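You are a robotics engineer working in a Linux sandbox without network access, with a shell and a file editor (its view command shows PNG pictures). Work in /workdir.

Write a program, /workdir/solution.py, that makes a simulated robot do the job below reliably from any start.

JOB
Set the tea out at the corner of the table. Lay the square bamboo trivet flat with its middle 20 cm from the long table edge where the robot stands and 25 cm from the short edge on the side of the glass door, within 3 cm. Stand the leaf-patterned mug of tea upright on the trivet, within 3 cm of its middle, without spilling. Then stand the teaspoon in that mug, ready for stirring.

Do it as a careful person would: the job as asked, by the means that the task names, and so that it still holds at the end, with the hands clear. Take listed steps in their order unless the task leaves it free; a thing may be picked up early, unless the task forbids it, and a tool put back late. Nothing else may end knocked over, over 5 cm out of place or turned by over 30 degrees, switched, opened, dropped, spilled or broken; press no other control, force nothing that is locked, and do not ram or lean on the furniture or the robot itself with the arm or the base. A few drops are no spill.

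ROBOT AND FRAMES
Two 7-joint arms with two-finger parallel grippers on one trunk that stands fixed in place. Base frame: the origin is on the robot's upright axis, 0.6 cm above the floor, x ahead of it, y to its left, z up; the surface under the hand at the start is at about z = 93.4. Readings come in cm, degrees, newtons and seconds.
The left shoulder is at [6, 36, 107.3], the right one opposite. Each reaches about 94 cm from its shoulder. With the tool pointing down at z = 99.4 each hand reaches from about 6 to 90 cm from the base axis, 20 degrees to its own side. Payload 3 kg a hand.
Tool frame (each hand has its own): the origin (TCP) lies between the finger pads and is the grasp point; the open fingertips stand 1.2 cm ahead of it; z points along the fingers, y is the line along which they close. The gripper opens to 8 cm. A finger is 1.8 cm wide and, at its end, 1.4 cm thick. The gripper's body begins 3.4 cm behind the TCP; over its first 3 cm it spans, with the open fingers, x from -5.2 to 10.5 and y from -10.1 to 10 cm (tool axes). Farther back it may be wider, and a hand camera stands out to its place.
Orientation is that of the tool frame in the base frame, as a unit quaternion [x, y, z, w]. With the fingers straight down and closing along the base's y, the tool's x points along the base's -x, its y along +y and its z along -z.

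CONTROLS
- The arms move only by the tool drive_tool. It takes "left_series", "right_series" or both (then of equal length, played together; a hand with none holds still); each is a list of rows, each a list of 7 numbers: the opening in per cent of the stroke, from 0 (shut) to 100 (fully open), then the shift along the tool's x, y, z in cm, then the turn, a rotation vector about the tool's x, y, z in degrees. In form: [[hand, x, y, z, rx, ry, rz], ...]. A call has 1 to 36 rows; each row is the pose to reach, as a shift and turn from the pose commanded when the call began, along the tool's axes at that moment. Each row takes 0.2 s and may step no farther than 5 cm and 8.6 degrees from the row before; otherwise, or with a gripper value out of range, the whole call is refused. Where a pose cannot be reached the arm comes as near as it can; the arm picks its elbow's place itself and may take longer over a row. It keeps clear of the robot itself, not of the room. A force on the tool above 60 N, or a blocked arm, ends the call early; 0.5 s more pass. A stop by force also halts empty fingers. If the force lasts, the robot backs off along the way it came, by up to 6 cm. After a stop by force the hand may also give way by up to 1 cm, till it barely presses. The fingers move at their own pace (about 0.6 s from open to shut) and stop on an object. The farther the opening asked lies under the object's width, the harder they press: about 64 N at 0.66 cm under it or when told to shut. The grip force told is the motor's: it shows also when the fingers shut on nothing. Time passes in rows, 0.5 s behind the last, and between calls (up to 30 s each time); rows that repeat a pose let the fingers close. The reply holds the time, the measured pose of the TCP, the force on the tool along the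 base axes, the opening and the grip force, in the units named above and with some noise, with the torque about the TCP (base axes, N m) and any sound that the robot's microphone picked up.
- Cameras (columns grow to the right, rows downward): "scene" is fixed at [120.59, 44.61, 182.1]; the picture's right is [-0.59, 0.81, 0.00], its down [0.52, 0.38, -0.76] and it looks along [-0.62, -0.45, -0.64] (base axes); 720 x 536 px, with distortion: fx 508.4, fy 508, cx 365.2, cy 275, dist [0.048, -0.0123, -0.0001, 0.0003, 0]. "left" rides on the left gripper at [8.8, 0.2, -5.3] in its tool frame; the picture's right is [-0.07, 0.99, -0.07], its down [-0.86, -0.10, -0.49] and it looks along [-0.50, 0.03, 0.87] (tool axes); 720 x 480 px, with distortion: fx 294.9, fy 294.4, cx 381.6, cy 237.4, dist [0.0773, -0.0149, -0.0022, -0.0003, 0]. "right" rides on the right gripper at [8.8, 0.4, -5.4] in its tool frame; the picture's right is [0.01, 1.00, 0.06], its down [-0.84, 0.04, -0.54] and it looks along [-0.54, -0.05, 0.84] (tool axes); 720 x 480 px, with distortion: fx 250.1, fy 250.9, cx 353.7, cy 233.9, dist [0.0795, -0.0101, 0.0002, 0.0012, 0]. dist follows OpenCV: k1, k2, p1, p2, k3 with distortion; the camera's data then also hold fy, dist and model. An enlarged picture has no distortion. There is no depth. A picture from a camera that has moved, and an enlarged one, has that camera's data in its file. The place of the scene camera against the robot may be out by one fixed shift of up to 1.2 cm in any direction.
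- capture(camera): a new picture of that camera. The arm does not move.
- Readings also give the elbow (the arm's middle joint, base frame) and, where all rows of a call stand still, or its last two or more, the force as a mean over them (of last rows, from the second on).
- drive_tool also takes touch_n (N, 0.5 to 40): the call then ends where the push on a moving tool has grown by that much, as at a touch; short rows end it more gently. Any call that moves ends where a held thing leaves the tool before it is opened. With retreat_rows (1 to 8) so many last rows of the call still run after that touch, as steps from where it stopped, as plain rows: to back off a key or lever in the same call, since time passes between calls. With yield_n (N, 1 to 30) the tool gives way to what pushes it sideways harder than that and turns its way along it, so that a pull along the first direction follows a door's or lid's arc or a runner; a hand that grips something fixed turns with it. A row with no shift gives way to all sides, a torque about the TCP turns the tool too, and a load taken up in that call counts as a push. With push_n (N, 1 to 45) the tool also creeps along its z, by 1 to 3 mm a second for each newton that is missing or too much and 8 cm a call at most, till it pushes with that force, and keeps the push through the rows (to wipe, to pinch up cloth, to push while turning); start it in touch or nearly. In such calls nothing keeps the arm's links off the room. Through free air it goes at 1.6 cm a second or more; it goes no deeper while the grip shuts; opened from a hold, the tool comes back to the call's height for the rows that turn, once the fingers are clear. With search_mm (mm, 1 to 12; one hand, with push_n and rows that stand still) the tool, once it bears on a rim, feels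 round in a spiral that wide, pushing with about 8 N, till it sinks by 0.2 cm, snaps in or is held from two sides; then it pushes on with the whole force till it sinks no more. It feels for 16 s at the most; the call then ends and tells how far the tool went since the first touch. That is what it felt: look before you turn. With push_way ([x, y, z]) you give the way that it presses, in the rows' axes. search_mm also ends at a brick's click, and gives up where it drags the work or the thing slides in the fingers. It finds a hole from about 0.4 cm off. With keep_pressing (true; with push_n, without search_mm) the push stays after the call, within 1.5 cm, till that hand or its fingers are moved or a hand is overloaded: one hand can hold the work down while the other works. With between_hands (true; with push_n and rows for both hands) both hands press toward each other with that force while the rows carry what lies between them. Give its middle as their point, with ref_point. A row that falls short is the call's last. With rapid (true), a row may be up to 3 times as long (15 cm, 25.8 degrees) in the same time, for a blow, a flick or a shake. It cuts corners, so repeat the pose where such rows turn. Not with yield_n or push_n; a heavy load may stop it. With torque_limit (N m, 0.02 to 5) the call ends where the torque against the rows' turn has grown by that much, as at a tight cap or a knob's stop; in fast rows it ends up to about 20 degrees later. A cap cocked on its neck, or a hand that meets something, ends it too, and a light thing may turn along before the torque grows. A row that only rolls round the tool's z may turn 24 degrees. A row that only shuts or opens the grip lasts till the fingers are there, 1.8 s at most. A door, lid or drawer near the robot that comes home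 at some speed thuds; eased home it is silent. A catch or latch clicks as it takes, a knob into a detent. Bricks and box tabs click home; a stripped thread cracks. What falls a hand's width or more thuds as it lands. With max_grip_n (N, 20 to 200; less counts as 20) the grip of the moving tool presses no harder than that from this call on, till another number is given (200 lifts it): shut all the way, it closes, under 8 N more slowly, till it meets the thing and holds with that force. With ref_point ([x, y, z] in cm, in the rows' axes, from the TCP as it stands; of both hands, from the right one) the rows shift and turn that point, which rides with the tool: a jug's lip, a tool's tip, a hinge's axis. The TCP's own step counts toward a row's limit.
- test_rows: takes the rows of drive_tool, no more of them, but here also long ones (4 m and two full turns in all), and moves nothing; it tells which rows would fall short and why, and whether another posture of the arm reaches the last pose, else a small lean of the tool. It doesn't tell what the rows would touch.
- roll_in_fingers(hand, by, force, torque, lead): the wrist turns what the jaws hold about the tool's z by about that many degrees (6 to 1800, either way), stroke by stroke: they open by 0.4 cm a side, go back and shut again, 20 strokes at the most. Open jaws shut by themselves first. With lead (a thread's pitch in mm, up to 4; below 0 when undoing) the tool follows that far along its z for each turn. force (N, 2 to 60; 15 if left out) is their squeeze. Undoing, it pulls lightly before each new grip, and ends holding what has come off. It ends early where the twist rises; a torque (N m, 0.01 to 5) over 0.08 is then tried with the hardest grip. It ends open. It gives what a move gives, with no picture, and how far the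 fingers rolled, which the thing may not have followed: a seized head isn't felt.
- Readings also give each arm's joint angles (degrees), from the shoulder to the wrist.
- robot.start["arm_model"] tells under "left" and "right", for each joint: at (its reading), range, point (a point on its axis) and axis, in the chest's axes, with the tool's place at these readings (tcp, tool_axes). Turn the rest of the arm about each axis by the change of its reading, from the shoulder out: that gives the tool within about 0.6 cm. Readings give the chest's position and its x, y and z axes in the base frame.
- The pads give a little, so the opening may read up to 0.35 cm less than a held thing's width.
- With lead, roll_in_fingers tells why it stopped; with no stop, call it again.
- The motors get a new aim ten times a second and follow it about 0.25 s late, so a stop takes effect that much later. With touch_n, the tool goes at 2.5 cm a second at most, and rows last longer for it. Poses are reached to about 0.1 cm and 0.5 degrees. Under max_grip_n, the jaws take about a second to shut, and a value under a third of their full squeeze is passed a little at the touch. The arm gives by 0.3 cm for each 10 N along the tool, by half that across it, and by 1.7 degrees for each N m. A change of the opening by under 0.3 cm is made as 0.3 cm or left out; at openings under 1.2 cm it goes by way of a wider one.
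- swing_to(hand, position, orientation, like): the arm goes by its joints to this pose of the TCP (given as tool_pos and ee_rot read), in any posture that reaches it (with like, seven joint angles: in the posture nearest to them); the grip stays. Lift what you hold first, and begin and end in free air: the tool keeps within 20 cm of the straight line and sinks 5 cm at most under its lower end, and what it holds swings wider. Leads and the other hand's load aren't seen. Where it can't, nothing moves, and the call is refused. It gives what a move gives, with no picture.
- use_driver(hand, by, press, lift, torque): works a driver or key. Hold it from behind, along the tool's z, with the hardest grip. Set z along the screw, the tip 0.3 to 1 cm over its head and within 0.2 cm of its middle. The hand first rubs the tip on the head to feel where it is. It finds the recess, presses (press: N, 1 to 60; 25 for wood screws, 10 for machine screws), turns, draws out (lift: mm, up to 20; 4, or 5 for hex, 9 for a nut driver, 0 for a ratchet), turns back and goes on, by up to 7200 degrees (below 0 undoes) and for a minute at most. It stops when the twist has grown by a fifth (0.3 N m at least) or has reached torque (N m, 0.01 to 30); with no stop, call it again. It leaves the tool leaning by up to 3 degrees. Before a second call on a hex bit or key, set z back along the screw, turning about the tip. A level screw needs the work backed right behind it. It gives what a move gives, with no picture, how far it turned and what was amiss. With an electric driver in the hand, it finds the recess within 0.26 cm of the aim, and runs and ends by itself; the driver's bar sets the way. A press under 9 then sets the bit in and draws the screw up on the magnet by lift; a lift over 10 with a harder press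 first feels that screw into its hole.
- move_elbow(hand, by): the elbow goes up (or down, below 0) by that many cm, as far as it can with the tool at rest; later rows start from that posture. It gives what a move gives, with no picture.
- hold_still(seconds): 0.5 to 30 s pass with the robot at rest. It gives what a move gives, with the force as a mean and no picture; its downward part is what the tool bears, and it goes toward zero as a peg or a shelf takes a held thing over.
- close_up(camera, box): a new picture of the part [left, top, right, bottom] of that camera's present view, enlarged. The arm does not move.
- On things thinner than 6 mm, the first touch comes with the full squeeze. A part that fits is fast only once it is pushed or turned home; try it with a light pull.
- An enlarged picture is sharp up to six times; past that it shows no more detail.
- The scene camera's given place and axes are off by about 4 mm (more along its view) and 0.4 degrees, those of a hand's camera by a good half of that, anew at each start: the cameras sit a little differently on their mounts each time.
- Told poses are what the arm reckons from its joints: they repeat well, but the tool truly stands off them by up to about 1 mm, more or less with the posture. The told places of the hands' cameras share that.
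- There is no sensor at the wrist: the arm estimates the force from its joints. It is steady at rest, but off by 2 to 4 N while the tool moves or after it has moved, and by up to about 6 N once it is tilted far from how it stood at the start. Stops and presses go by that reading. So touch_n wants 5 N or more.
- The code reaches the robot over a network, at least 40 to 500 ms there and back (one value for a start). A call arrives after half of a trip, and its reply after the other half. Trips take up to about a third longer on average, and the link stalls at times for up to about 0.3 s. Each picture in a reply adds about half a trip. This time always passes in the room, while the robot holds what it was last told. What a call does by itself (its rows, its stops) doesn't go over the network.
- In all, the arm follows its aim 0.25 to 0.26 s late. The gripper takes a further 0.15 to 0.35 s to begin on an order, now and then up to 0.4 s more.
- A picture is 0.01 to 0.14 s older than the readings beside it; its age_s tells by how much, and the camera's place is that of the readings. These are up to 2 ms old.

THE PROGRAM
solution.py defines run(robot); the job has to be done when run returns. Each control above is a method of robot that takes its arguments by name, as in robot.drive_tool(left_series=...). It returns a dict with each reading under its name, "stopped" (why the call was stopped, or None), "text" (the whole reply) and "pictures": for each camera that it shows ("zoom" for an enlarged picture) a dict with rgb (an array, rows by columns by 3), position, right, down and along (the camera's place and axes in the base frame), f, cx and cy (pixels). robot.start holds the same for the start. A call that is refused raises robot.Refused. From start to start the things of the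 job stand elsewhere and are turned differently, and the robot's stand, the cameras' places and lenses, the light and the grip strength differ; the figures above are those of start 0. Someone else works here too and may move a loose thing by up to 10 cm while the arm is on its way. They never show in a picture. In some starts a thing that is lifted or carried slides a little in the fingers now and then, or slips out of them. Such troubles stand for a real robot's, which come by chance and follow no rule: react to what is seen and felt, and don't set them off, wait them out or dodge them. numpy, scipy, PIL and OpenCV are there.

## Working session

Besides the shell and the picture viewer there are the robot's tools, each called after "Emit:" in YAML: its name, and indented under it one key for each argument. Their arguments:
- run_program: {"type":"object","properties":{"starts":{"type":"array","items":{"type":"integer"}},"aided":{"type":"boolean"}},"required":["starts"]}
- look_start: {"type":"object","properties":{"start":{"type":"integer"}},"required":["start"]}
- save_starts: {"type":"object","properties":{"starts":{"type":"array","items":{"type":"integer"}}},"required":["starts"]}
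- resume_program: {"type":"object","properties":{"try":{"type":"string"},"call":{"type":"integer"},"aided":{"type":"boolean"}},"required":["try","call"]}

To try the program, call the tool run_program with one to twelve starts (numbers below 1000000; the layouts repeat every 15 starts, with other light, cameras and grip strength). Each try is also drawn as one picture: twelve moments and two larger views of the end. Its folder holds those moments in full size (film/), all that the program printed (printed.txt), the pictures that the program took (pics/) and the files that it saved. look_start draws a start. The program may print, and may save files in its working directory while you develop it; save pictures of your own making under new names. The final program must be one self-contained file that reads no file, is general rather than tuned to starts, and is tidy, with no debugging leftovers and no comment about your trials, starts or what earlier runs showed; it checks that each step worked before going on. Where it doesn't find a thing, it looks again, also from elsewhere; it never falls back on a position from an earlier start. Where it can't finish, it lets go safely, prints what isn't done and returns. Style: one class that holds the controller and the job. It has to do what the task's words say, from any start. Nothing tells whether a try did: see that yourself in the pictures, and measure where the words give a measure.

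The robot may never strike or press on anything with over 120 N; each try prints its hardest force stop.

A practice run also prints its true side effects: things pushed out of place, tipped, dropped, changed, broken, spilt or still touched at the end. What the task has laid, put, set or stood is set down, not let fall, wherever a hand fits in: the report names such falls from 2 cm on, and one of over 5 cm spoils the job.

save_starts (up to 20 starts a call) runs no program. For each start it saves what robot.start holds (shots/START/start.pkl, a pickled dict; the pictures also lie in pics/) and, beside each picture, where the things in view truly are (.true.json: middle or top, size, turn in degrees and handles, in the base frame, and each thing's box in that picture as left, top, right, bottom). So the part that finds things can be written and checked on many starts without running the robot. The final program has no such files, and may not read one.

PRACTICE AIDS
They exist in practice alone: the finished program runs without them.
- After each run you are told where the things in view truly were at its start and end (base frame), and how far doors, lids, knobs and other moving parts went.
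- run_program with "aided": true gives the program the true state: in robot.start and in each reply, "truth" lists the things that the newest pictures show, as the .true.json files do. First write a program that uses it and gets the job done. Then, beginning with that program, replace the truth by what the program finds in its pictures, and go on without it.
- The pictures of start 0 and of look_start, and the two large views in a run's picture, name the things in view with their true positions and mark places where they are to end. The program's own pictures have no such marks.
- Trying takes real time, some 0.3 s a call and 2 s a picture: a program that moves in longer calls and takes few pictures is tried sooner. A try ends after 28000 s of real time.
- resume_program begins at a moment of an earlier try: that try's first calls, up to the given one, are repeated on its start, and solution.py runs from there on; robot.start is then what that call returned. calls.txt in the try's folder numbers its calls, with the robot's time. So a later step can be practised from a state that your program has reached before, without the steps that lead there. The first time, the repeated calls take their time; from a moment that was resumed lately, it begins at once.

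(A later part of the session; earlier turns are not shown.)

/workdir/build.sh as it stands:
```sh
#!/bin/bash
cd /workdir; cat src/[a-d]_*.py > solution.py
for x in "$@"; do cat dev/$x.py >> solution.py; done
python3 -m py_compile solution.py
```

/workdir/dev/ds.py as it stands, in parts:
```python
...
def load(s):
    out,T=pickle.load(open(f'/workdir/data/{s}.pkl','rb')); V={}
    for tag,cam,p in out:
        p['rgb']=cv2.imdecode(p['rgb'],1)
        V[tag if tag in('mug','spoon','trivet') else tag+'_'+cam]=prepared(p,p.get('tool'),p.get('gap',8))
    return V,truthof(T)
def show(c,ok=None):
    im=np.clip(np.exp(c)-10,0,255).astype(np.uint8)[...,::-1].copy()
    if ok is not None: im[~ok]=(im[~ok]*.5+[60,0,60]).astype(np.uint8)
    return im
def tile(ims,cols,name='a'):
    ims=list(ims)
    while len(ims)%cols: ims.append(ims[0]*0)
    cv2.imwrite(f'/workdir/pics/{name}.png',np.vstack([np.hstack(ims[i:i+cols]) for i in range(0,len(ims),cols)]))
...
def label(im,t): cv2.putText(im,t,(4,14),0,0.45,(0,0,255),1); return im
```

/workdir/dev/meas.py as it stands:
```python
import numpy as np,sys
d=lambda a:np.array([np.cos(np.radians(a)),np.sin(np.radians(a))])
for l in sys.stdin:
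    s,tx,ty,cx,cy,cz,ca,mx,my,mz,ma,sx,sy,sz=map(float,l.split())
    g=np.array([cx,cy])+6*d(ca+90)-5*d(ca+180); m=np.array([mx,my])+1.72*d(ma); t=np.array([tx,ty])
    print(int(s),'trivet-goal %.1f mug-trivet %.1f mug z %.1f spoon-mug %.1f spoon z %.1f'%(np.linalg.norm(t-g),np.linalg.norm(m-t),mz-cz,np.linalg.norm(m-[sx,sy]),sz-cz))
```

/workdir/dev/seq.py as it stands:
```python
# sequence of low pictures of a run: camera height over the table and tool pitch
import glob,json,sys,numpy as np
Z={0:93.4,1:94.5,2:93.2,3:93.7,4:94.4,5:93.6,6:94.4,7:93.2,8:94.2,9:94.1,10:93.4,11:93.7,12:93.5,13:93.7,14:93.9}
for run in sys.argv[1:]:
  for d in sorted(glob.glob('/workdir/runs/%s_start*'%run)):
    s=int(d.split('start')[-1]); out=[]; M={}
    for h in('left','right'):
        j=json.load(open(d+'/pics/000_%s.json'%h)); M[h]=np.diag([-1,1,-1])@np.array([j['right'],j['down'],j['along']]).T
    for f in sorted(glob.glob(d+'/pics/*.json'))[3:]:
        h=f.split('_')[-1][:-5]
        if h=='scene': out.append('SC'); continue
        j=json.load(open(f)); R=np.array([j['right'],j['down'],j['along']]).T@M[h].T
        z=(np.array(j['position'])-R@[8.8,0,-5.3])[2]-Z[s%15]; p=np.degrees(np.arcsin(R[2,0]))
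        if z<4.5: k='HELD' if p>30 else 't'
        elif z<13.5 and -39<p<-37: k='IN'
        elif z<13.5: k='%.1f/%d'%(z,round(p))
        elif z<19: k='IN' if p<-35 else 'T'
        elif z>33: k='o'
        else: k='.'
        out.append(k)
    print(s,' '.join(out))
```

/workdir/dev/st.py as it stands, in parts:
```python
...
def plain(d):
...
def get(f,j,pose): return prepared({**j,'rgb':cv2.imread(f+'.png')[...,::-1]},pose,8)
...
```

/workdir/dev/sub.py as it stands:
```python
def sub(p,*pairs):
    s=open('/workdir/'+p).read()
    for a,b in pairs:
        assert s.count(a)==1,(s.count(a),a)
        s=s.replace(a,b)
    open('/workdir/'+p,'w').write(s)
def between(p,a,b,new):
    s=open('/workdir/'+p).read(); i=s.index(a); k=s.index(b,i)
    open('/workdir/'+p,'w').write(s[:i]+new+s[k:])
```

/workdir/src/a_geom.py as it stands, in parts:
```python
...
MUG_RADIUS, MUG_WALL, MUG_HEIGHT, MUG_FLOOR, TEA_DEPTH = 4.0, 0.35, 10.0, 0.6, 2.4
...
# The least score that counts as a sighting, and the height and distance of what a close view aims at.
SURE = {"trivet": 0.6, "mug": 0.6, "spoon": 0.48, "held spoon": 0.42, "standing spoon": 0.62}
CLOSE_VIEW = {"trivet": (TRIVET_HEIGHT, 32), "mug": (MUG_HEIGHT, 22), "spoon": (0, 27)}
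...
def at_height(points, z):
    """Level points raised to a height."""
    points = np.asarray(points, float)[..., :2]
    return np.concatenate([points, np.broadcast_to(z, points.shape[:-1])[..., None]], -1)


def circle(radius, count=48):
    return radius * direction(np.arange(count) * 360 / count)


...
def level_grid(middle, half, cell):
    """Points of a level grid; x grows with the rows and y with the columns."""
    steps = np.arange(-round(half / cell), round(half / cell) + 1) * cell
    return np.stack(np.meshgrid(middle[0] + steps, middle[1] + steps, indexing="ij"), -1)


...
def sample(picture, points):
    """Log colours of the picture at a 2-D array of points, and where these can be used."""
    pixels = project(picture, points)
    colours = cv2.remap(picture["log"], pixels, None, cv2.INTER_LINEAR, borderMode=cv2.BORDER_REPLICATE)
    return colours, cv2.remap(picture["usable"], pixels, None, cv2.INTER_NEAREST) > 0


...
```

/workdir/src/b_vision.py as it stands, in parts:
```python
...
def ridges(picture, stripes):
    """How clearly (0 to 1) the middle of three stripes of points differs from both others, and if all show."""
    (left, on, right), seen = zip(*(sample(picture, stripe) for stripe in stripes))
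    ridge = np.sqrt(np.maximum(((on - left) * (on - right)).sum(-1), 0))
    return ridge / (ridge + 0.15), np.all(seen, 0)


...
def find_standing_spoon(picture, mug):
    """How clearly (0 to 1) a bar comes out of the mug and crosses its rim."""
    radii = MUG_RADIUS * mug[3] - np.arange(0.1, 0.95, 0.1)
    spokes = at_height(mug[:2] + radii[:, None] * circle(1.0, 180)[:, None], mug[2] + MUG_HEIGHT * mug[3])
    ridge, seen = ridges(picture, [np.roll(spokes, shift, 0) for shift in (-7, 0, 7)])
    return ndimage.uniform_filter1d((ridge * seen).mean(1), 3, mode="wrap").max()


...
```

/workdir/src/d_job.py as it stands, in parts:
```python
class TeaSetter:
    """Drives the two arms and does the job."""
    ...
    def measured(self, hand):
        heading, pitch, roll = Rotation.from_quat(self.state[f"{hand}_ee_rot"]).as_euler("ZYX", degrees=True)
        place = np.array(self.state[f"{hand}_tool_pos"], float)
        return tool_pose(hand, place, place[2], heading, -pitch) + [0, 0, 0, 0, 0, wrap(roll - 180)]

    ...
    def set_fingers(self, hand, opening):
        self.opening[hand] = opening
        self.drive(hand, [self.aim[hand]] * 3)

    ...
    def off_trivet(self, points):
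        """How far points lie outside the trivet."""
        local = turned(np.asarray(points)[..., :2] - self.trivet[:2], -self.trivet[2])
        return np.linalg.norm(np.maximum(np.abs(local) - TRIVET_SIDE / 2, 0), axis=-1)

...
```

View /workdir/pics/a.png

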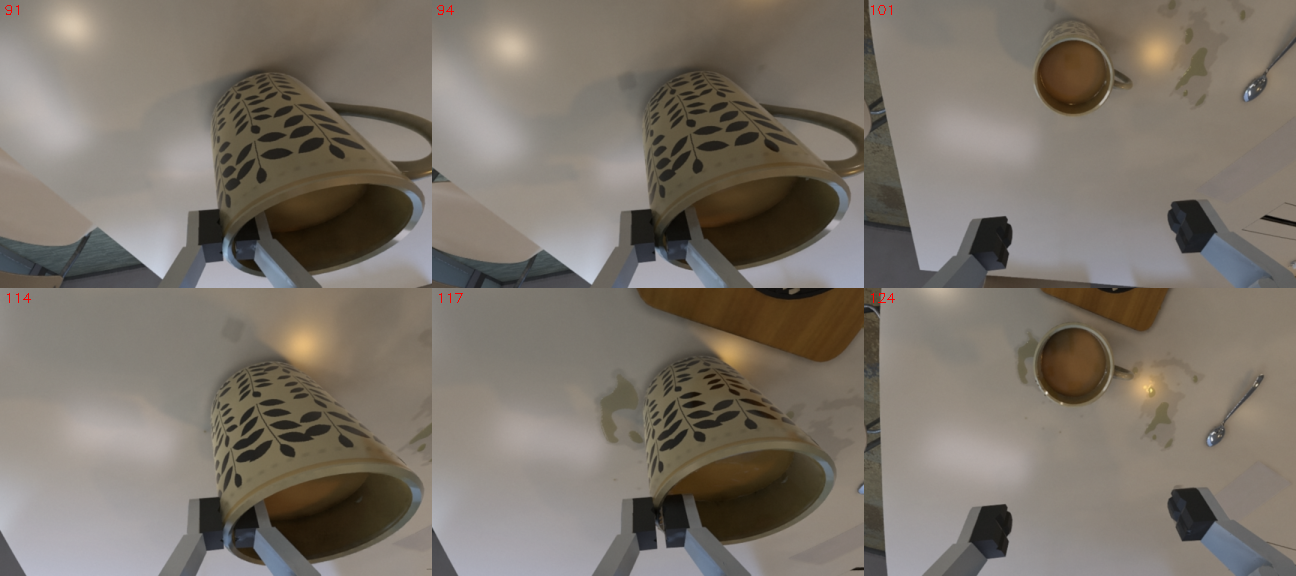

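```bash
cd /workdir/dev; cat > st2.py <<'E'
from st import *
np.set_printoptions(suppress=True,linewidth=200)
D=pickle.load(open('st.pkl','rb')); P=[get(*d[:3]) for d in D]; Y=np.array([d[4] for d in D])
for d in D:
    if '720034' in d[0] : print(d[0][-9:],d[3].round(2),round(d[5],2))
def sc(picture,mug,lo,hi,sh,sm=3,dz=0):
    radii = MUG_RADIUS * mug[3] - np.arange(lo, hi, 0.1)
    spokes = at_height(mug[:2] + radii[:, None] * circle(1.0, 180)[:, None], mug[2] + MUG_HEIGHT * mug[3])
    ridge, seen = ridges(picture, [np.roll(spokes, shift, 0) for shift in (-sh, 0, sh)])
    v=ndimage.uniform_filter1d((ridge * seen).mean(1), sm, mode="wrap")
    return v.max(),v.max()-np.median(v)
for lo,hi in((0.1,0.95),(0.1,0.75),(0.1,0.55),(0,1.25),(0.1,1.55),(-0.3,0.95)):
  for sh,sm in((7,3),(7,5),(5,3),(9,5)):
    S=np.array([sc(p,d[3],lo,hi,sh,sm) for p,d in zip(P,D)])
    print(lo,hi,sh,sm,*[('neg',np.sort(S[~Y,k])[-3:].round(2).tolist(),'pos',np.sort(S[Y,k])[:5].round(2).tolist()).__repr__().replace('000000','')[:0] or 'neg %s pos %s |'%(np.sort(S[~Y,k])[-3:].round(2),np.sort(S[Y,k])[:5].round(2)) for k in(0,1)])
ims=[]
for p,d in sorted(zip(P,D),key=lambda x:abs(x[1][5]-.53))[:12]:
    g=level_grid(d[3],6,.06); im=show(sample(p,at_height(g,d[3][2]+10*d[3][3]))[0]); cv2.circle(im,(100,100),int(4*d[3][3]/.06),(0,255,0),1); ims.append(label(im,'%s %.2f'%(d[0][-20:-5].replace('/pics/',' '),d[5])))
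tile(ims,6)
E
python3 st2.py
cat > mugdrop.py <<'E'

_bear=TeaSetter.bear_mug; _N=[0]
def _bear2(self,hand,grip,route,turn):
    _N[0]+=1
    if _N[0]>DROPS or self.off_trivet(route[-1])>0: return _bear(self,hand,grip,route,turn)
    pic=self.picture
    class Out(Exception): pass
    def p(cam):
        r=pic(cam)
        if self.measured(hand)[2]>grip[2]+1.25: raise Out
        return r
    self.picture=p
    try: _bear(self,hand,grip,route,turn)
    except Out:
        T=_PICS[-1]['T']; print('drop from foot',round(T['mug'][5]-T['trivet'][5],2),'middle',round(T['mug'][2]-T['trivet'][5]-5,2))
        self.set_fingers(hand,2.0); pic(hand)
    del self.picture
TeaSetter.bear_mug=_bear2
TeaSetter.stand_spoon=TeaSetter.check_places=lambda self:None
DROPS=2
E
cd ..; ./build.sh logwrap mugdrop
```

```text
147_right [41.84 -8.84 95.2   1.02  0.  ] 0.4
149_right [41.84 -8.84 95.2   1.02  0.  ] 0.37
178_right [42.1  -8.75 95.2   1.    0.  ] 0.45
180_right [42.06 -8.94 95.2   1.02  0.  ] 0.66
/184_left [42.03 -8.65 95.2   1.02  0.  ] 0.67
187_right [41.89 -8.86 95.2   1.03  0.  ] 0.75
/191_left [42.07 -8.66 95.2   1.03  0.  ] 0.61
0.1 0.95 7 3 neg [0.48 0.51 0.52] pos [0.45 0.59 0.6  0.61 0.61] | neg [0.35 0.35 0.36] pos [0.32 0.41 0.45 0.48 0.48] |
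0.1 0.95 7 5 neg [0.45 0.45 0.45] pos [0.41 0.49 0.5  0.53 0.54] | neg [0.29 0.3  0.31] pos [0.29 0.36 0.38 0.38 0.38] |
0.1 0.95 5 3 neg [0.47 0.47 0.5 ] pos [0.5  0.53 0.58 0.58 0.59] | neg [0.3  0.32 0.32] pos [0.4  0.41 0.42 0.43 0.46] |
0.1 0.95 9 5 neg [0.52 0.53 0.54] pos [0.42 0.54 0.55 0.55 0.56] | neg [0.38 0.39 0.4 ] pos [0.26 0.38 0.4  0.42 0.46] |
0.1 0.75 7 3 neg [0.53 0.54 0.57] pos [0.52 0.59 0.59 0.62 0.66] | neg [0.39 0.39 0.46] pos [0.38 0.47 0.48 0.5  0.52] |
0.1 0.75 7 5 neg [0.47 0.48 0.49] pos [0.48 0.51 0.56 0.56 0.56] | neg [0.33 0.34 0.37] pos [0.35 0.42 0.42 0.45 0.45] |
0.1 0.75 5 3 neg [0.49 0.49 0.5 ] pos [0.48 0.58 0.59 0.59 0.61] | neg [0.36 0.36 0.39] pos [0.37 0.47 0.48 0.48 0.48] |
0.1 0.75 9 5 neg [0.53 0.58 0.59] pos [0.46 0.56 0.58 0.6  0.62] | neg [0.4  0.4  0.42] pos [0.3  0.45 0.46 0.46 0.48] |
0.1 0.55 7 3 neg [0.56 0.56 0.57] pos [0.61 0.62 0.63 0.63 0.63] | neg [0.41 0.42 0.43] pos [0.5  0.52 0.52 0.52 0.53] |
0.1 0.55 7 5 neg [0.48 0.49 0.49] pos [0.51 0.56 0.56 0.57 0.58] | neg [0.36 0.37 0.39] pos [0.42 0.45 0.46 0.46 0.49] |
0.1 0.55 5 3 neg [0.52 0.57 0.6 ] pos [0.48 0.52 0.56 0.57 0.58] | neg [0.41 0.42 0.45] pos [0.37 0.42 0.46 0.46 0.48] |
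0.1 0.55 9 5 neg [0.53 0.55 0.55] pos [0.53 0.57 0.58 0.63 0.64] | neg [0.4  0.41 0.47] pos [0.39 0.49 0.5  0.5  0.51] |
0 1.25 7 3 neg [0.46 0.46 0.49] pos [0.44 0.53 0.59 0.61 0.63] | neg [0.32 0.34 0.34] pos [0.31 0.39 0.42 0.43 0.47] |
0 1.25 7 5 neg [0.42 0.43 0.44] pos [0.4  0.49 0.51 0.52 0.55] | neg [0.29 0.29 0.31] pos [0.28 0.35 0.37 0.38 0.4 ] |
0 1.25 5 3 neg [0.42 0.43 0.43] pos [0.46 0.51 0.55 0.56 0.56] | neg [0.26 0.26 0.26] pos [0.32 0.36 0.38 0.42 0.45] |
0 1.25 9 5 neg [0.47 0.48 0.5 ] pos [0.49 0.53 0.53 0.55 0.57] | neg [0.36 0.37 0.38] pos [0.33 0.38 0.4  0.42 0.44] |
0.1 1.55 7 3 neg [0.48 0.5  0.51] pos [0.43 0.52 0.53 0.57 0.58] | neg [0.37 0.38 0.41] pos [0.32 0.37 0.39 0.41 0.43] |
0.1 1.55 7 5 neg [0.47 0.48 0.48] pos [0.43 0.46 0.51 0.53 0.54] | neg [0.36 0.37 0.38] pos [0.32 0.34 0.34 0.36 0.41] |
0.1 1.55 5 3 neg [0.44 0.44 0.46] pos [0.43 0.46 0.47 0.54 0.54] | neg [0.31 0.31 0.33] pos [0.25 0.3  0.38 0.41 0.42] |
0.1 1.55 9 5 neg [0.51 0.52 0.53] pos [0.52 0.53 0.55 0.57 0.58] | neg [0.4  0.4  0.43] pos [0.37 0.41 0.42 0.44 0.44] |
-0.3 0.95 7 3 neg [0.5  0.5  0.53] pos [0.56 0.6  0.64 0.65 0.66] | neg [0.33 0.33 0.4 ] pos [0.4  0.44 0.45 0.46 0.46] |
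-0.3 0.95 7 5 neg [0.48 0.48 0.48] pos [0.48 0.49 0.5  0.52 0.53] | neg [0.3  0.31 0.33] pos [0.3  0.31 0.34 0.37 0.39] |
-0.3 0.95 5 3 neg [0.47 0.48 0.51] pos [0.62 0.63 0.64 0.64 0.65] | neg [0.31 0.34 0.39] pos [0.46 0.46 0.47 0.47 0.47] |
-0.3 0.95 9 5 neg [0.52 0.53 0.53] pos [0.5  0.51 0.51 0.55 0.55] | neg [0.36 0.36 0.37] pos [0.33 0.33 0.35 0.36 0.38] |
```

View /workdir/pics/a.png

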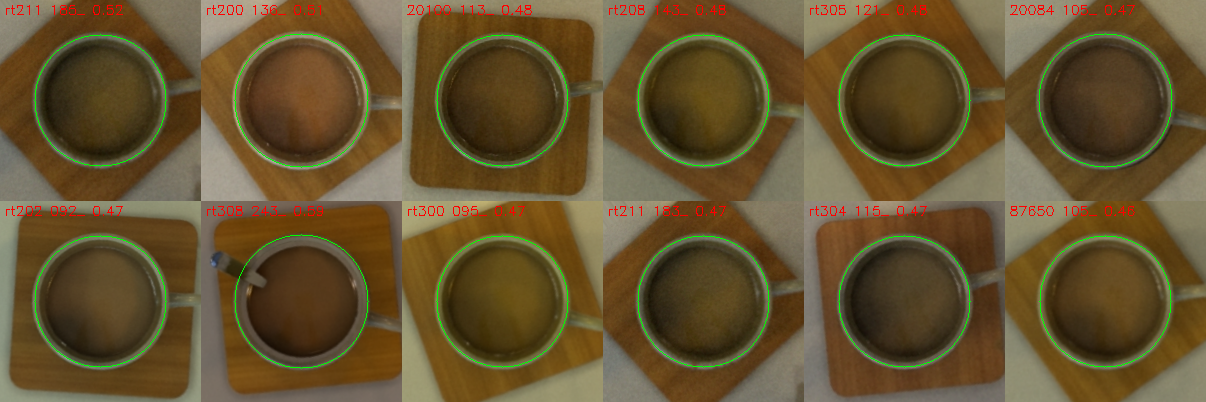

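Emit:
run_program:
  starts: [720034,303,306,314]
  aided: true

```text
start 720034: the program ran to its end; ended at 233 s after 135 calls; force stops 0; side effects: none; picture: runs/035_start720034/film.png
truly, at the start (base frame, cm): bamboo trivet middle [46.0, 8.6, 94.8], turned -84.0 degrees; table's near right corner top [36.7, -3.5, 94.4], turned -90.0 degrees; leaf-patterned mug middle [78.7, -8.7, 99.4], turned -77.0 degrees; bamboo trivet top [46.0, 8.6, 95.2], turned -82.0 degrees; teaspoon middle [58.9, -7.7, 95.1], turned -24.0 degrees; leaf mug top [79.1, -10.3, 95.0], turned -77.0 degrees; paper napkin middle [70.9, 38.0, 94.5], its own corners [[60.1, 45.6, 94.6], [58.7, 33.2, 94.5], [81.7, 30.5, 94.5], [83.2, 42.9, 94.5]], 100% lying open
truly, at the end (base frame, cm): bamboo trivet middle [42.2, -8.6, 94.8], turned -85.0 degrees; table's near right corner top [36.7, -3.5, 94.4], turned -90.0 degrees; leaf-patterned mug middle [42.0, -6.8, 100.2], turned -77.0 degrees; bamboo trivet top [42.2, -8.6, 95.2], turned -83.0 degrees; teaspoon middle [55.3, 12.3, 95.1], turned 35.0 degrees; leaf mug top [42.4, -8.4, 95.8], turned -77.0 degrees
drop from foot 1.3 middle 1.4
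drop from foot 1.4 middle 1.5

start 303: the program ran to its end; ended at 178 s after 114 calls; force stops 0; side effects: none; picture: runs/035_start303/film.png
truly, at the start (base frame, cm): bamboo trivet middle [37.3, 24.9, 94.1], turned -81.0 degrees; table's near right corner top [41.5, -11.2, 93.7], turned -95.0 degrees; leaf-patterned mug middle [68.6, -22.4, 98.7], turned -96.0 degrees; bamboo trivet top [37.3, 24.9, 94.4], turned -79.0 degrees; teaspoon middle [80.6, -4.4, 94.4], turned 150.0 degrees; paper napkin middle [79.4, 27.0, 93.7], its own corners [[69.3, 35.5, 93.9], [66.7, 23.3, 93.7], [89.4, 18.5, 93.7], [92.0, 30.8, 93.7]], 100% lying open
truly, at the end (base frame, cm): bamboo trivet middle [46.9, -17.2, 94.1], turned -81.0 degrees; table's near right corner top [41.5, -11.2, 93.7], turned -95.0 degrees; leaf-patterned mug middle [47.1, -15.8, 99.5], turned -94.0 degrees; bamboo trivet top [46.9, -17.2, 94.4], turned -79.0 degrees; teaspoon middle [80.6, -4.4, 94.4], turned 150.0 degrees; leaf mug top [47.0, -17.5, 95.1], turned -94.0 degrees
drop from foot 1.4 middle 1.5
drop from foot 1.5 middle 1.6

start 306: the program ran to its end; ended at 194 s after 106 calls; force stops 0; side effects: none; picture: runs/035_start306/film.png
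truly, at the start (base frame, cm): bamboo trivet middle [48.6, 45.7, 94.8], turned -91.0 degrees; table's near right corner top [35.1, 5.5, 94.4], turned -96.0 degrees; leaf-patterned mug middle [52.1, -19.9, 99.5], turned -89.0 degrees; bamboo trivet top [48.6, 45.7, 95.2], turned -89.0 degrees; teaspoon middle [64.3, 0.2, 95.2], turned 96.0 degrees; paper napkin middle [73.7, 43.0, 94.5], its own corners [[63.8, 51.7, 94.6], [61.0, 39.5, 94.5], [83.6, 34.3, 94.5], [86.4, 46.5, 94.5]], 100% lying open
truly, at the end (base frame, cm): bamboo trivet middle [41.1, -0.6, 94.8], turned -91.0 degrees; table's near right corner top [35.1, 5.5, 94.4], turned -96.0 degrees; leaf-patterned mug middle [41.6, 1.2, 100.3], turned -101.0 degrees; bamboo trivet top [41.1, -0.6, 95.2], turned -89.0 degrees; teaspoon middle [64.3, 0.2, 95.2], turned 96.0 degrees; leaf mug top [41.3, -0.4, 95.8], turned -101.0 degrees
drop from foot 1.3 middle 1.5
drop from foot 1.2 middle 1.3

start 314: the program ran to its end; ended at 161 s after 102 calls; force stops 0; side effects: none; picture: runs/035_start314/film.png
truly, at the start (base frame, cm): bamboo trivet middle [52.8, 39.5, 94.3], turned 115.0 degrees; table's near right corner top [36.4, -20.7, 93.9], turned -96.0 degrees; leaf-patterned mug middle [71.3, -37.7, 98.9], turned -81.0 degrees; bamboo trivet top [52.8, 39.5, 94.7], turned 117.0 degrees; teaspoon middle [60.6, -8.9, 94.6], turned -4.0 degrees; leaf mug top [71.6, -39.4, 94.5], turned -81.0 degrees; paper napkin middle [75.1, 16.8, 94.0], its own corners [[65.2, 25.4, 94.1], [62.4, 13.3, 94.0], [85.0, 8.1, 94.0], [87.8, 20.2, 94.0]], 100% lying open
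truly, at the end (base frame, cm): bamboo trivet middle [42.3, -26.6, 94.3], turned 115.0 degrees; table's near right corner top [36.4, -20.7, 93.9], turned -96.0 degrees; leaf-patterned mug middle [43.0, -25.7, 99.7], turned -114.0 degrees; bamboo trivet top [42.3, -26.6, 94.7], turned 117.0 degrees; teaspoon middle [60.6, -8.9, 94.6], turned -4.0 degrees; leaf mug top [42.3, -27.2, 95.3], turned -114.0 degrees
drop from foot 1.3 middle 1.4
drop from foot 1.5 middle 1.6
```

```bash
cd /workdir/dev; sed -e 's/^for lo,hi in.*/for lo,hi in((-0.2,0.95),(-0.3,0.95),(-0.3,0.75),(-0.5,0.95),(-0.5,1.15),(-0.7,0.95)):/' -e 's/  for sh,sm in.*/  for sh,sm in((4,3),(5,3),(6,3)):/' st2.py > st3.py; python3 st3.py | tail -18 | cut -d'|' -f1
```

```text
-0.2 0.95 4 3 neg [0.42 0.45 0.46] pos [0.4  0.41 0.41 0.43 0.44] 
-0.2 0.95 5 3 neg [0.45 0.47 0.49] pos [0.61 0.61 0.62 0.63 0.64] 
-0.2 0.95 6 3 neg [0.47 0.47 0.5 ] pos [0.59 0.6  0.62 0.63 0.64] 
-0.3 0.95 4 3 neg [0.45 0.47 0.49] pos [0.41 0.42 0.43 0.43 0.44] 
-0.3 0.95 5 3 neg [0.47 0.48 0.51] pos [0.62 0.63 0.64 0.64 0.65] 
-0.3 0.95 6 3 neg [0.49 0.5  0.52] pos [0.61 0.62 0.64 0.64 0.65] 
-0.3 0.75 4 3 neg [0.51 0.52 0.54] pos [0.37 0.41 0.41 0.42 0.43] 
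-0.3 0.75 5 3 neg [0.53 0.53 0.57] pos [0.63 0.63 0.64 0.64 0.64] 
-0.3 0.75 6 3 neg [0.52 0.52 0.58] pos [0.66 0.66 0.67 0.68 0.68] 
-0.5 0.95 4 3 neg [0.5  0.52 0.53] pos [0.43 0.43 0.44 0.44 0.44] 
-0.5 0.95 5 3 neg [0.52 0.53 0.55] pos [0.64 0.65 0.65 0.65 0.65] 
-0.5 0.95 6 3 neg [0.53 0.55 0.56] pos [0.63 0.64 0.66 0.67 0.67] 
-0.5 1.15 4 3 neg [0.47 0.48 0.49] pos [0.43 0.44 0.45 0.47 0.48] 
-0.5 1.15 5 3 neg [0.48 0.49 0.5 ] pos [0.57 0.59 0.63 0.64 0.64] 
-0.5 1.15 6 3 neg [0.49 0.5  0.5 ] pos [0.57 0.63 0.64 0.65 0.65] 
-0.7 0.95 4 3 neg [0.55 0.56 0.57] pos [0.43 0.43 0.45 0.45 0.45] 
-0.7 0.95 5 3 neg [0.56 0.57 0.59] pos [0.64 0.65 0.66 0.66 0.67] 
-0.7 0.95 6 3 neg [0.57 0.59 0.6 ] pos [0.66 0.66 0.67 0.68 0.68] 
```

```bash
cd /workdir/dev; python3 - <<'E'
from sub import sub
sub('src/b_vision.py',('np.arange(0.1, 0.95, 0.1)\n    spokes','np.arange(-0.2, 0.95, 0.1)\n    spokes'),('for shift in (-7, 0, 7)','for shift in (-6, 0, 6)'))
sub('src/a_geom.py',('"standing spoon": 0.62','"standing spoon": 0.55'))
E
cd ..; ./build.sh; diff solution.py dev/final_031.py; cp solution.py dev/final_036.py
```

```text
61c61
< SURE = {"trivet": 0.6, "mug": 0.6, "spoon": 0.48, "held spoon": 0.42, "standing spoon": 0.55}
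---
> SURE = {"trivet": 0.6, "mug": 0.6, "spoon": 0.48, "held spoon": 0.42, "standing spoon": 0.62}
447c447
<     radii = MUG_RADIUS * mug[3] - np.arange(-0.2, 0.95, 0.1)
---
>     radii = MUG_RADIUS * mug[3] - np.arange(0.1, 0.95, 0.1)
449c449
<     ridge, seen = ridges(picture, [np.roll(spokes, shift, 0) for shift in (-6, 0, 6)])
---
>     ridge, seen = ridges(picture, [np.roll(spokes, shift, 0) for shift in (-7, 0, 7)])
```

Emit:
run_program:
  starts: [450000,450001,450002,450003,450004,450005,450006,450007,450008,450009,450010,450011]
  aided: false

```text
start 450000: the program ran to its end; ended at 204 s after 115 calls; force stops 0; side effects: none; picture: runs/036_start450000/film.png
truly, at the start (base frame, cm): bamboo trivet middle [37.4, 38.7, 93.8], turned -72.0 degrees; table's near right corner top [35.4, -18.7, 93.4], turned -89.0 degrees; leaf-patterned mug middle [92.3, -36.8, 98.4], turned -95.0 degrees; bamboo trivet top [37.4, 38.7, 94.1], turned -70.0 degrees; teaspoon middle [65.8, 3.9, 94.1], turned 149.0 degrees; leaf mug top [92.2, -38.4, 94.0], turned -95.0 degrees; paper napkin middle [69.0, 23.4, 93.5], its own corners [[58.0, 30.8, 93.6], [56.8, 18.3, 93.5], [79.9, 16.0, 93.4], [81.1, 28.4, 93.4]], 100% lying open
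truly, at the end (base frame, cm): bamboo trivet middle [41.7, -23.2, 93.8], turned -72.0 degrees; table's near right corner top [35.4, -18.7, 93.4], turned -89.0 degrees; leaf-patterned mug middle [42.1, -21.7, 99.2], turned -103.0 degrees; bamboo trivet top [41.7, -23.2, 94.1], turned -70.0 degrees; teaspoon middle [41.8, -24.0, 100.6], turned 67.0 degrees; leaf mug top [41.7, -23.3, 94.8], turned -103.0 degrees

start 450001: the program ran to its end; ended at 246 s after 108 calls; force stops 0; side effects: none; picture: runs/036_start450001/film.png
truly, at the start (base frame, cm): bamboo trivet middle [54.9, 15.9, 94.9], turned 36.0 degrees; table's near right corner top [36.4, -2.1, 94.5], turned -93.0 degrees; leaf-patterned mug middle [76.3, -18.0, 99.5], turned -80.0 degrees; bamboo trivet top [54.9, 15.9, 95.2], turned 38.0 degrees; teaspoon middle [76.2, 4.3, 95.2], turned -147.0 degrees; leaf mug top [76.6, -19.6, 95.1], turned -80.0 degrees; paper napkin middle [72.7, 37.6, 94.5], its own corners [[62.3, 45.7, 94.6], [60.3, 33.4, 94.5], [83.1, 29.5, 94.5], [85.2, 41.9, 94.5]], 100% lying open
truly, at the end (base frame, cm): bamboo trivet middle [42.1, -7.3, 94.9], turned 36.0 degrees; table's near right corner top [36.4, -2.1, 94.5], turned -93.0 degrees; leaf-patterned mug middle [41.7, -6.1, 100.3], turned -82.0 degrees; bamboo trivet top [42.1, -7.3, 95.2], turned 38.0 degrees; teaspoon middle [42.5, -7.5, 101.7], turned -156.0 degrees; leaf mug top [41.9, -7.8, 95.9], turned -82.0 degrees

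start 450002: the program ran to its end; ended at 260 s after 129 calls; force stops 0; side effects: none; picture: runs/036_start450002/film.png
truly, at the start (base frame, cm): bamboo trivet middle [41.0, 43.5, 93.6], turned -3.0 degrees; table's near right corner top [36.2, 2.2, 93.2], turned -83.0 degrees; leaf-patterned mug middle [87.1, -16.1, 98.2], turned -81.0 degrees; bamboo trivet top [41.0, 43.5, 94.0], turned -1.0 degrees; teaspoon middle [60.2, 1.8, 93.9], turned -125.0 degrees; leaf mug top [87.4, -17.8, 93.8], turned -81.0 degrees; paper napkin middle [65.5, 47.3, 93.3], its own corners [[53.9, 53.6, 93.4], [53.9, 41.1, 93.3], [77.1, 41.1, 93.3], [77.1, 53.6, 93.3]], 100% lying open
truly, at the end (base frame, cm): bamboo trivet middle [42.7, -2.4, 93.6], turned -3.0 degrees; table's near right corner top [36.2, 2.2, 93.2], turned -83.0 degrees; leaf-patterned mug middle [42.3, -1.0, 99.0], turned -77.0 degrees; bamboo trivet top [42.7, -2.4, 94.0], turned -1.0 degrees; teaspoon middle [43.3, -2.5, 100.4], turned -149.0 degrees; leaf mug top [42.7, -2.7, 94.6], turned -77.0 degrees

start 450003: the program ran to its end; ended at 226 s after 103 calls; force stops 0; side effects: none; picture: runs/036_start450003/film.png
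truly, at the start (base frame, cm): bamboo trivet middle [37.3, 24.9, 94.1], turned -81.0 degrees; table's near right corner top [41.5, -11.2, 93.7], turned -95.0 degrees; leaf-patterned mug middle [68.6, -22.4, 98.7], turned -96.0 degrees; bamboo trivet top [37.3, 24.9, 94.4], turned -79.0 degrees; teaspoon middle [80.6, -4.4, 94.4], turned 150.0 degrees; paper napkin middle [79.4, 27.0, 93.7], its own corners [[69.3, 35.5, 93.9], [66.7, 23.3, 93.7], [89.4, 18.5, 93.7], [92.0, 30.8, 93.7]], 100% lying open
truly, at the end (base frame, cm): bamboo trivet middle [46.8, -16.7, 94.1], turned -81.0 degrees; table's near right corner top [41.5, -11.2, 93.7], turned -95.0 degrees; leaf-patterned mug middle [47.0, -15.5, 99.5], turned -95.0 degrees; teaspoon middle [47.3, -17.6, 100.9], turned 138.0 degrees; leaf mug top [46.8, -17.2, 95.1], turned -95.0 degrees

start 450004: the program ran to its end; ended at 217 s after 107 calls; force stops 0; side effects: none; picture: runs/036_start450004/film.png
truly, at the start (base frame, cm): bamboo trivet middle [46.0, 8.6, 94.8], turned -84.0 degrees; table's near right corner top [36.7, -3.5, 94.4], turned -90.0 degrees; leaf-patterned mug middle [78.7, -8.7, 99.4], turned -77.0 degrees; bamboo trivet top [46.0, 8.6, 95.2], turned -82.0 degrees; teaspoon middle [58.9, -7.7, 95.1], turned -24.0 degrees; leaf mug top [79.1, -10.3, 95.0], turned -77.0 degrees; paper napkin middle [70.9, 38.1, 94.5], its own corners [[60.1, 45.6, 94.6], [58.7, 33.2, 94.5], [81.7, 30.5, 94.5], [83.2, 42.9, 94.5]], 100% lying open
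truly, at the end (base frame, cm): bamboo trivet middle [42.8, -8.2, 94.8], turned -84.0 degrees; table's near right corner top [36.7, -3.5, 94.4], turned -90.0 degrees; leaf-patterned mug middle [42.4, -6.5, 100.2], turned -81.0 degrees; bamboo trivet top [42.8, -8.2, 95.2], turned -82.0 degrees; teaspoon middle [43.2, -7.9, 101.7], turned -161.0 degrees; leaf mug top [42.6, -8.2, 95.8], turned -81.0 degrees

start 450005: the program ran to its end; ended at 202 s after 113 calls; force stops 0; side effects: none; picture: runs/036_start450005/film.png
truly, at the start (base frame, cm): bamboo trivet middle [32.8, 25.4, 94.0], turned 125.0 degrees; table's near right corner top [33.9, -22.4, 93.6], turned -88.0 degrees; leaf-patterned mug middle [53.3, 0.7, 98.6], turned -86.0 degrees; bamboo trivet top [32.8, 25.4, 94.4], turned 127.0 degrees; teaspoon middle [34.9, -4.0, 94.3], turned -173.0 degrees; leaf mug top [53.4, -1.0, 94.2], turned -86.0 degrees; paper napkin middle [66.6, 20.3, 93.7], its own corners [[55.5, 27.5, 93.8], [54.5, 15.0, 93.7], [77.7, 13.2, 93.7], [78.7, 25.6, 93.7]], 100% lying open
truly, at the end (base frame, cm): bamboo trivet middle [40.7, -27.3, 94.0], turned 125.0 degrees; table's near right corner top [33.9, -22.4, 93.6], turned -88.0 degrees; leaf-patterned mug middle [41.3, -25.8, 99.4], turned -94.0 degrees; bamboo trivet top [40.7, -27.3, 94.4], turned 127.0 degrees; teaspoon middle [41.7, -27.9, 100.8], turned 124.0 degrees; leaf mug top [41.2, -27.5, 95.0], turned -94.0 degrees

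start 450006: the program ran to its end; ended at 200 s after 102 calls; force stops 0; side effects: none; picture: runs/036_start450006/film.png
truly, at the start (base frame, cm): bamboo trivet middle [48.6, 45.7, 94.8], turned -91.0 degrees; table's near right corner top [35.1, 5.5, 94.4], turned -96.0 degrees; leaf-patterned mug middle [52.1, -19.9, 99.5], turned -89.0 degrees; bamboo trivet top [48.6, 45.7, 95.2], turned -89.0 degrees; teaspoon middle [64.3, 0.2, 95.2], turned 96.0 degrees; paper napkin middle [73.7, 43.0, 94.5], its own corners [[63.8, 51.7, 94.6], [61.0, 39.5, 94.5], [83.6, 34.3, 94.5], [86.4, 46.5, 94.5]], 100% lying open
truly, at the end (base frame, cm): bamboo trivet middle [40.1, 0.2, 94.8], turned -91.0 degrees; table's near right corner top [35.1, 5.5, 94.4], turned -96.0 degrees; leaf-patterned mug middle [39.8, 1.8, 100.3], turned -88.0 degrees; bamboo trivet top [40.1, 0.2, 95.2], turned -89.0 degrees; teaspoon middle [41.3, -0.6, 102.1], turned 157.0 degrees; leaf mug top [39.8, 0.1, 95.8], turned -88.0 degrees

start 450007: the program ran to its end; ended at 217 s after 115 calls; force stops 0; side effects: none; picture: runs/036_start450007/film.png
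truly, at the start (base frame, cm): bamboo trivet middle [32.1, 42.7, 93.6], turned 177.0 degrees; table's near right corner top [33.5, -22.9, 93.2], turned -89.0 degrees; leaf-patterned mug middle [57.4, -38.4, 98.2], turned -90.0 degrees; bamboo trivet top [32.1, 42.7, 94.0], turned 179.0 degrees; teaspoon middle [28.7, -15.1, 93.9], turned -92.0 degrees; paper napkin middle [67.4, 19.0, 93.3], its own corners [[56.5, 26.4, 93.4], [55.2, 14.0, 93.3], [78.2, 11.5, 93.3], [79.6, 23.9, 93.3]], 100% lying open
truly, at the end (base frame, cm): bamboo trivet middle [39.7, -28.1, 93.6], turned 177.0 degrees; table's near right corner top [33.5, -22.9, 93.2], turned -89.0 degrees; leaf-patterned mug middle [40.0, -26.6, 99.0], turned -93.0 degrees; bamboo trivet top [39.7, -28.1, 94.0], turned 179.0 degrees; teaspoon middle [39.7, -27.7, 100.4], turned -62.0 degrees; leaf mug top [40.0, -28.3, 94.6], turned -93.0 degrees

start 450008: the program ran to its end; ended at 300 s after 168 calls; force stops 0; side effects: none; picture: runs/036_start450008/film.png
truly, at the start (base frame, cm): bamboo trivet middle [25.7, 25.4, 94.6], turned 6.0 degrees; table's near right corner top [36.9, -21.5, 94.2], turned -85.0 degrees; leaf-patterned mug middle [73.7, 0.8, 99.2], turned -103.0 degrees; bamboo trivet top [25.7, 25.4, 94.9], turned 8.0 degrees; teaspoon middle [26.9, 6.8, 94.9], turned -57.0 degrees; leaf mug top [73.3, -0.8, 94.8], turned -103.0 degrees; paper napkin middle [67.8, 22.6, 94.3], its own corners [[56.5, 29.3, 94.4], [56.0, 16.8, 94.3], [79.2, 15.9, 94.2], [79.6, 28.4, 94.2]], 100% lying open
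truly, at the end (base frame, cm): bamboo trivet middle [43.2, -26.0, 94.6], turned 6.0 degrees; table's near right corner top [36.9, -21.5, 94.2], turned -85.0 degrees; leaf-patterned mug middle [43.6, -24.4, 100.0], turned -101.0 degrees; teaspoon middle [42.3, -27.5, 101.9], turned 61.0 degrees
truly, parts that move: near cable flap turns from 0 (shut) to 100 (open) degrees: -0 at the start, -0 to -0 on the way, -0 at the end

start 450009: the program ran to its end; ended at 276 s after 131 calls; force stops 0; side effects: none; picture: runs/036_start450009/film.png
truly, at the start (base frame, cm): bamboo trivet middle [39.8, 32.7, 94.5], turned 42.0 degrees; table's near right corner top [36.8, -23.7, 94.1], turned -94.0 degrees; leaf-patterned mug middle [87.8, -34.9, 99.1], turned -103.0 degrees; bamboo trivet top [39.8, 32.7, 94.8], turned 44.0 degrees; teaspoon middle [38.2, 3.6, 94.8], turned -78.0 degrees; leaf mug top [87.4, -36.5, 94.7], turned -103.0 degrees; paper napkin middle [74.1, 15.1, 94.1], its own corners [[63.9, 23.4, 94.2], [61.5, 11.2, 94.1], [84.3, 6.7, 94.1], [86.7, 19.0, 94.1]], 100% lying open
truly, at the end (base frame, cm): bamboo trivet middle [42.2, -29.3, 94.5], turned 41.0 degrees; table's near right corner top [36.8, -23.7, 94.1], turned -94.0 degrees; leaf-patterned mug middle [42.8, -28.2, 99.9], turned -107.0 degrees; teaspoon middle [42.9, -29.9, 101.3], turned 176.0 degrees
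truly, parts that move: near cable flap turns from 0 (shut) to 100 (open) degrees: -0 at the start, -0 to -0 on the way, -0 at the end; far cable flap turns from 0 (shut) to 100 (open) degrees: -0 at the start, -0 to -0 on the way, -0 at the end

start 450010: the program ran to its end; ended at 199 s after 115 calls; force stops 0; side effects: none; picture: runs/036_start450010/film.png
truly, at the start (base frame, cm): bamboo trivet middle [36.1, 44.5, 93.8], turned -93.0 degrees; table's near right corner top [36.8, -21.8, 93.4], turned -94.0 degrees; leaf-patterned mug middle [78.5, -44.5, 98.4], turned -84.0 degrees; bamboo trivet top [36.1, 44.5, 94.1], turned -91.0 degrees; teaspoon middle [28.3, -16.9, 94.1], turned -80.0 degrees; leaf mug top [78.7, -46.2, 94.0], turned -84.0 degrees; paper napkin middle [74.0, 17.0, 93.4], its own corners [[63.8, 25.4, 93.6], [61.4, 13.1, 93.4], [84.2, 8.7, 93.4], [86.6, 20.9, 93.4]], 100% lying open
truly, at the end (base frame, cm): bamboo trivet middle [42.2, -27.4, 93.8], turned -93.0 degrees; table's near right corner top [36.8, -21.8, 93.4], turned -94.0 degrees; leaf-patterned mug middle [42.1, -26.0, 99.2], turned -85.0 degrees; bamboo trivet top [42.2, -27.4, 94.1], turned -91.0 degrees; teaspoon middle [42.0, -26.1, 101.0], turned -85.0 degrees; leaf mug top [42.3, -27.6, 94.8], turned -85.0 degrees

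start 450011: the program ran to its end; ended at 249 s after 146 calls; force stops 0; side effects: none; picture: runs/036_start450011/film.png
truly, at the start (base frame, cm): bamboo trivet middle [33.1, 13.5, 94.1], turned -85.0 degrees; table's near right corner top [40.1, -20.2, 93.7], turned -84.0 degrees; leaf-patterned mug middle [58.5, -17.4, 98.7], turned -102.0 degrees; bamboo trivet top [33.1, 13.5, 94.4], turned -83.0 degrees; teaspoon middle [63.9, -3.5, 94.4], turned -145.0 degrees; leaf mug top [58.2, -19.0, 94.3], turned -102.0 degrees; paper napkin middle [70.3, 24.3, 93.8], its own corners [[58.9, 30.8, 93.9], [58.6, 18.4, 93.8], [81.8, 17.8, 93.7], [82.1, 30.3, 93.7]], 100% lying open
truly, at the end (base frame, cm): bamboo trivet middle [46.0, -24.3, 94.1], turned -85.0 degrees; table's near right corner top [40.1, -20.2, 93.7], turned -84.0 degrees; leaf-patterned mug middle [46.1, -22.7, 99.5], turned -99.0 degrees; teaspoon middle [45.7, -23.8, 100.9], turned -77.0 degrees
```

```bash
cd /workdir; python3 dev/seq.py 036; cat runs/036_*/printed.txt
```

```text
450000 o o o o . T t t t t t . . . 9.3/-30 9.6/-30 9.8/-30 10.0/-30 9.9/-30 10.7/-30 . . . . 10.1/0 . . 10.5/35 HELD IN . . .
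450001 o o o o . . 9.8/0 . . T t t t t . . . 9.4/0 9.9/0 9.9/0 10.2/0 10.9/0 . . . 9.9/35 HELD IN . . .
450002 o o o o . T t . . T t t t t t . . . 9.8/0 . . . 9.4/-20 9.9/-20 9.9/-20 10.1/-20 10.1/-20 10.9/-20 . . . 10.1/35 HELD IN . . .
450003 o o o o . T t t t t . . . 9.5/0 10.0/0 11.0/0 . . . . 10.3/-14 . . 10.2/35 HELD IN . . .
450004 o o o o . T t t t . . . 9.9/0 . . . 9.2/0 9.4/0 10.2/0 10.0/0 10.7/0 . . . 10.7/35 HELD IN . . .
450005 o o o o . . 10.1/0 . . T t t t t t . . . 9.2/0 9.6/0 9.7/0 9.9/0 10.7/0 . . . 10.4/35 HELD IN . . .
450006 o o o o . T t . . T t t t t t . . . 9.5/0 9.9/0 10.0/0 11.1/0 . . . 10.5/35 HELD IN . . .
450007 o o o o . . 10.2/0 . . . T t t t t t t . . . 9.6/0 10.0/0 11.0/0 . . . 10.8/35 HELD IN . . .
450008 o o o o . . 10.2/0 . . . 10.2/0 . . . 10.2/0 . . T t t t t t . . . 9.1/0 9.5/0 9.9/0 9.8/0 10.6/0 . . . 10.6/35 HELD . . 10.7/35 HELD IN . . .
450009 o o o o . . 10.0/0 . . . . 9.9/0 . . T t t t t t . . . 9.1/-10 9.6/-10 9.7/-10 10.0/-10 10.6/-10 . . . 10.3/35 HELD IN . . .
450010 o o o o . . 9.7/0 . . T t t t t t t . . . 8.9/0 9.2/0 9.4/0 9.6/0 10.5/0 . . . 10.1/35 HELD IN . . .
450011 o o o o . . . 9.3/0 9.7/0 9.8/0 . . T t t t t . . . 9.3/0 9.7/0 10.0/0 10.8/0 . . . 10.6/35 HELD . . . 10.1/0 . . 10.5/35 HELD IN . . .
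```

```bash
cd /workdir; python3 dev/meas.py <<'E'
450000 41.7 -23.2 35.4 -18.7 93.4 -89 42.1 -21.7 99.2 -103 41.8 -24.0 100.6
450001 42.1 -7.3 36.4 -2.1 94.5 -93 41.7 -6.1 100.3 -82 42.5 -7.5 101.7
450002 42.7 -2.4 36.2 2.2 93.2 -83 42.3 -1.0 99.0 -77 43.3 -2.5 100.4
450003 46.8 -16.7 41.5 -11.2 93.7 -95 47.0 -15.5 99.5 -95 47.3 -17.6 100.9
450004 42.8 -8.2 36.7 -3.5 94.4 -90 42.4 -6.5 100.2 -81 43.2 -7.9 101.7
450005 40.7 -27.3 33.9 -22.4 93.6 -88 41.3 -25.8 99.4 -94 41.7 -27.9 100.8
450006 40.1 0.2 35.1 5.5 94.4 -96 39.8 1.8 100.3 -88 41.3 -0.6 102.1
450007 39.7 -28.1 33.5 -22.9 93.2 -89 40.0 -26.6 99.0 -93 39.7 -27.7 100.4
450008 43.2 -26.0 36.9 -21.5 94.2 -85 43.6 -24.4 100.0 -101 42.3 -27.5 101.9
450009 42.2 -29.3 36.8 -23.7 94.1 -94 42.8 -28.2 99.9 -107 42.9 -29.9 101.3
450010 42.2 -27.4 36.8 -21.8 93.4 -94 42.1 -26.0 99.2 -85 42.0 -26.1 101.0
450011 46.0 -24.3 40.1 -20.2 93.7 -84 46.1 -22.7 99.5 -99 45.7 -23.8 100.9
E
cd dev; python3 - <<'E'
from st import *
ims=[]
for d in sorted(glob.glob('/workdir/runs/036_start*')):
    f,j,pose=list(plain(d))[-1]
    ims.append(label(cv2.resize(cv2.imread(f+'.png')[:400,110:610],(320,256),interpolation=cv2.INTER_AREA),d[-6:]))
tile(ims,4)
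ims=[]
for s in(450008,450009,450011):
    for f,j,pose in plain('/workdir/runs/036_start%d'%s):
        pass
E
cmp /workdir/solution.py final_036.py && echo same
```

```text
450000 trivet-goal 0.4 mug-trivet 0.2 mug z 5.8 spoon-mug 0.6 spoon z 7.2
450001 trivet-goal 0.1 mug-trivet 0.5 mug z 5.8 spoon-mug 0.6 spoon z 7.2
450002 trivet-goal 0.4 mug-trivet 0.3 mug z 5.8 spoon-mug 0.6 spoon z 7.2
450003 trivet-goal 0.2 mug-trivet 0.5 mug z 5.8 spoon-mug 0.6 spoon z 7.2
450004 trivet-goal 0.3 mug-trivet 0.1 mug z 5.8 spoon-mug 0.6 spoon z 7.3
450005 trivet-goal 0.6 mug-trivet 0.5 mug z 5.8 spoon-mug 0.6 spoon z 7.2
450006 trivet-goal 0.5 mug-trivet 0.3 mug z 5.9 spoon-mug 1.6 spoon z 7.7
450007 trivet-goal 0.3 mug-trivet 0.3 mug z 5.8 spoon-mug 0.7 spoon z 7.2
450008 trivet-goal 0.1 mug-trivet 0.1 mug z 5.8 spoon-mug 1.7 spoon z 7.7
450009 trivet-goal 0.3 mug-trivet 0.6 mug z 5.8 spoon-mug 0.6 spoon z 7.2
450010 trivet-goal 0.3 mug-trivet 0.3 mug z 5.8 spoon-mug 1.6 spoon z 7.6
450011 trivet-goal 0.6 mug-trivet 0.2 mug z 5.8 spoon-mug 0.6 spoon z 7.2
same
```

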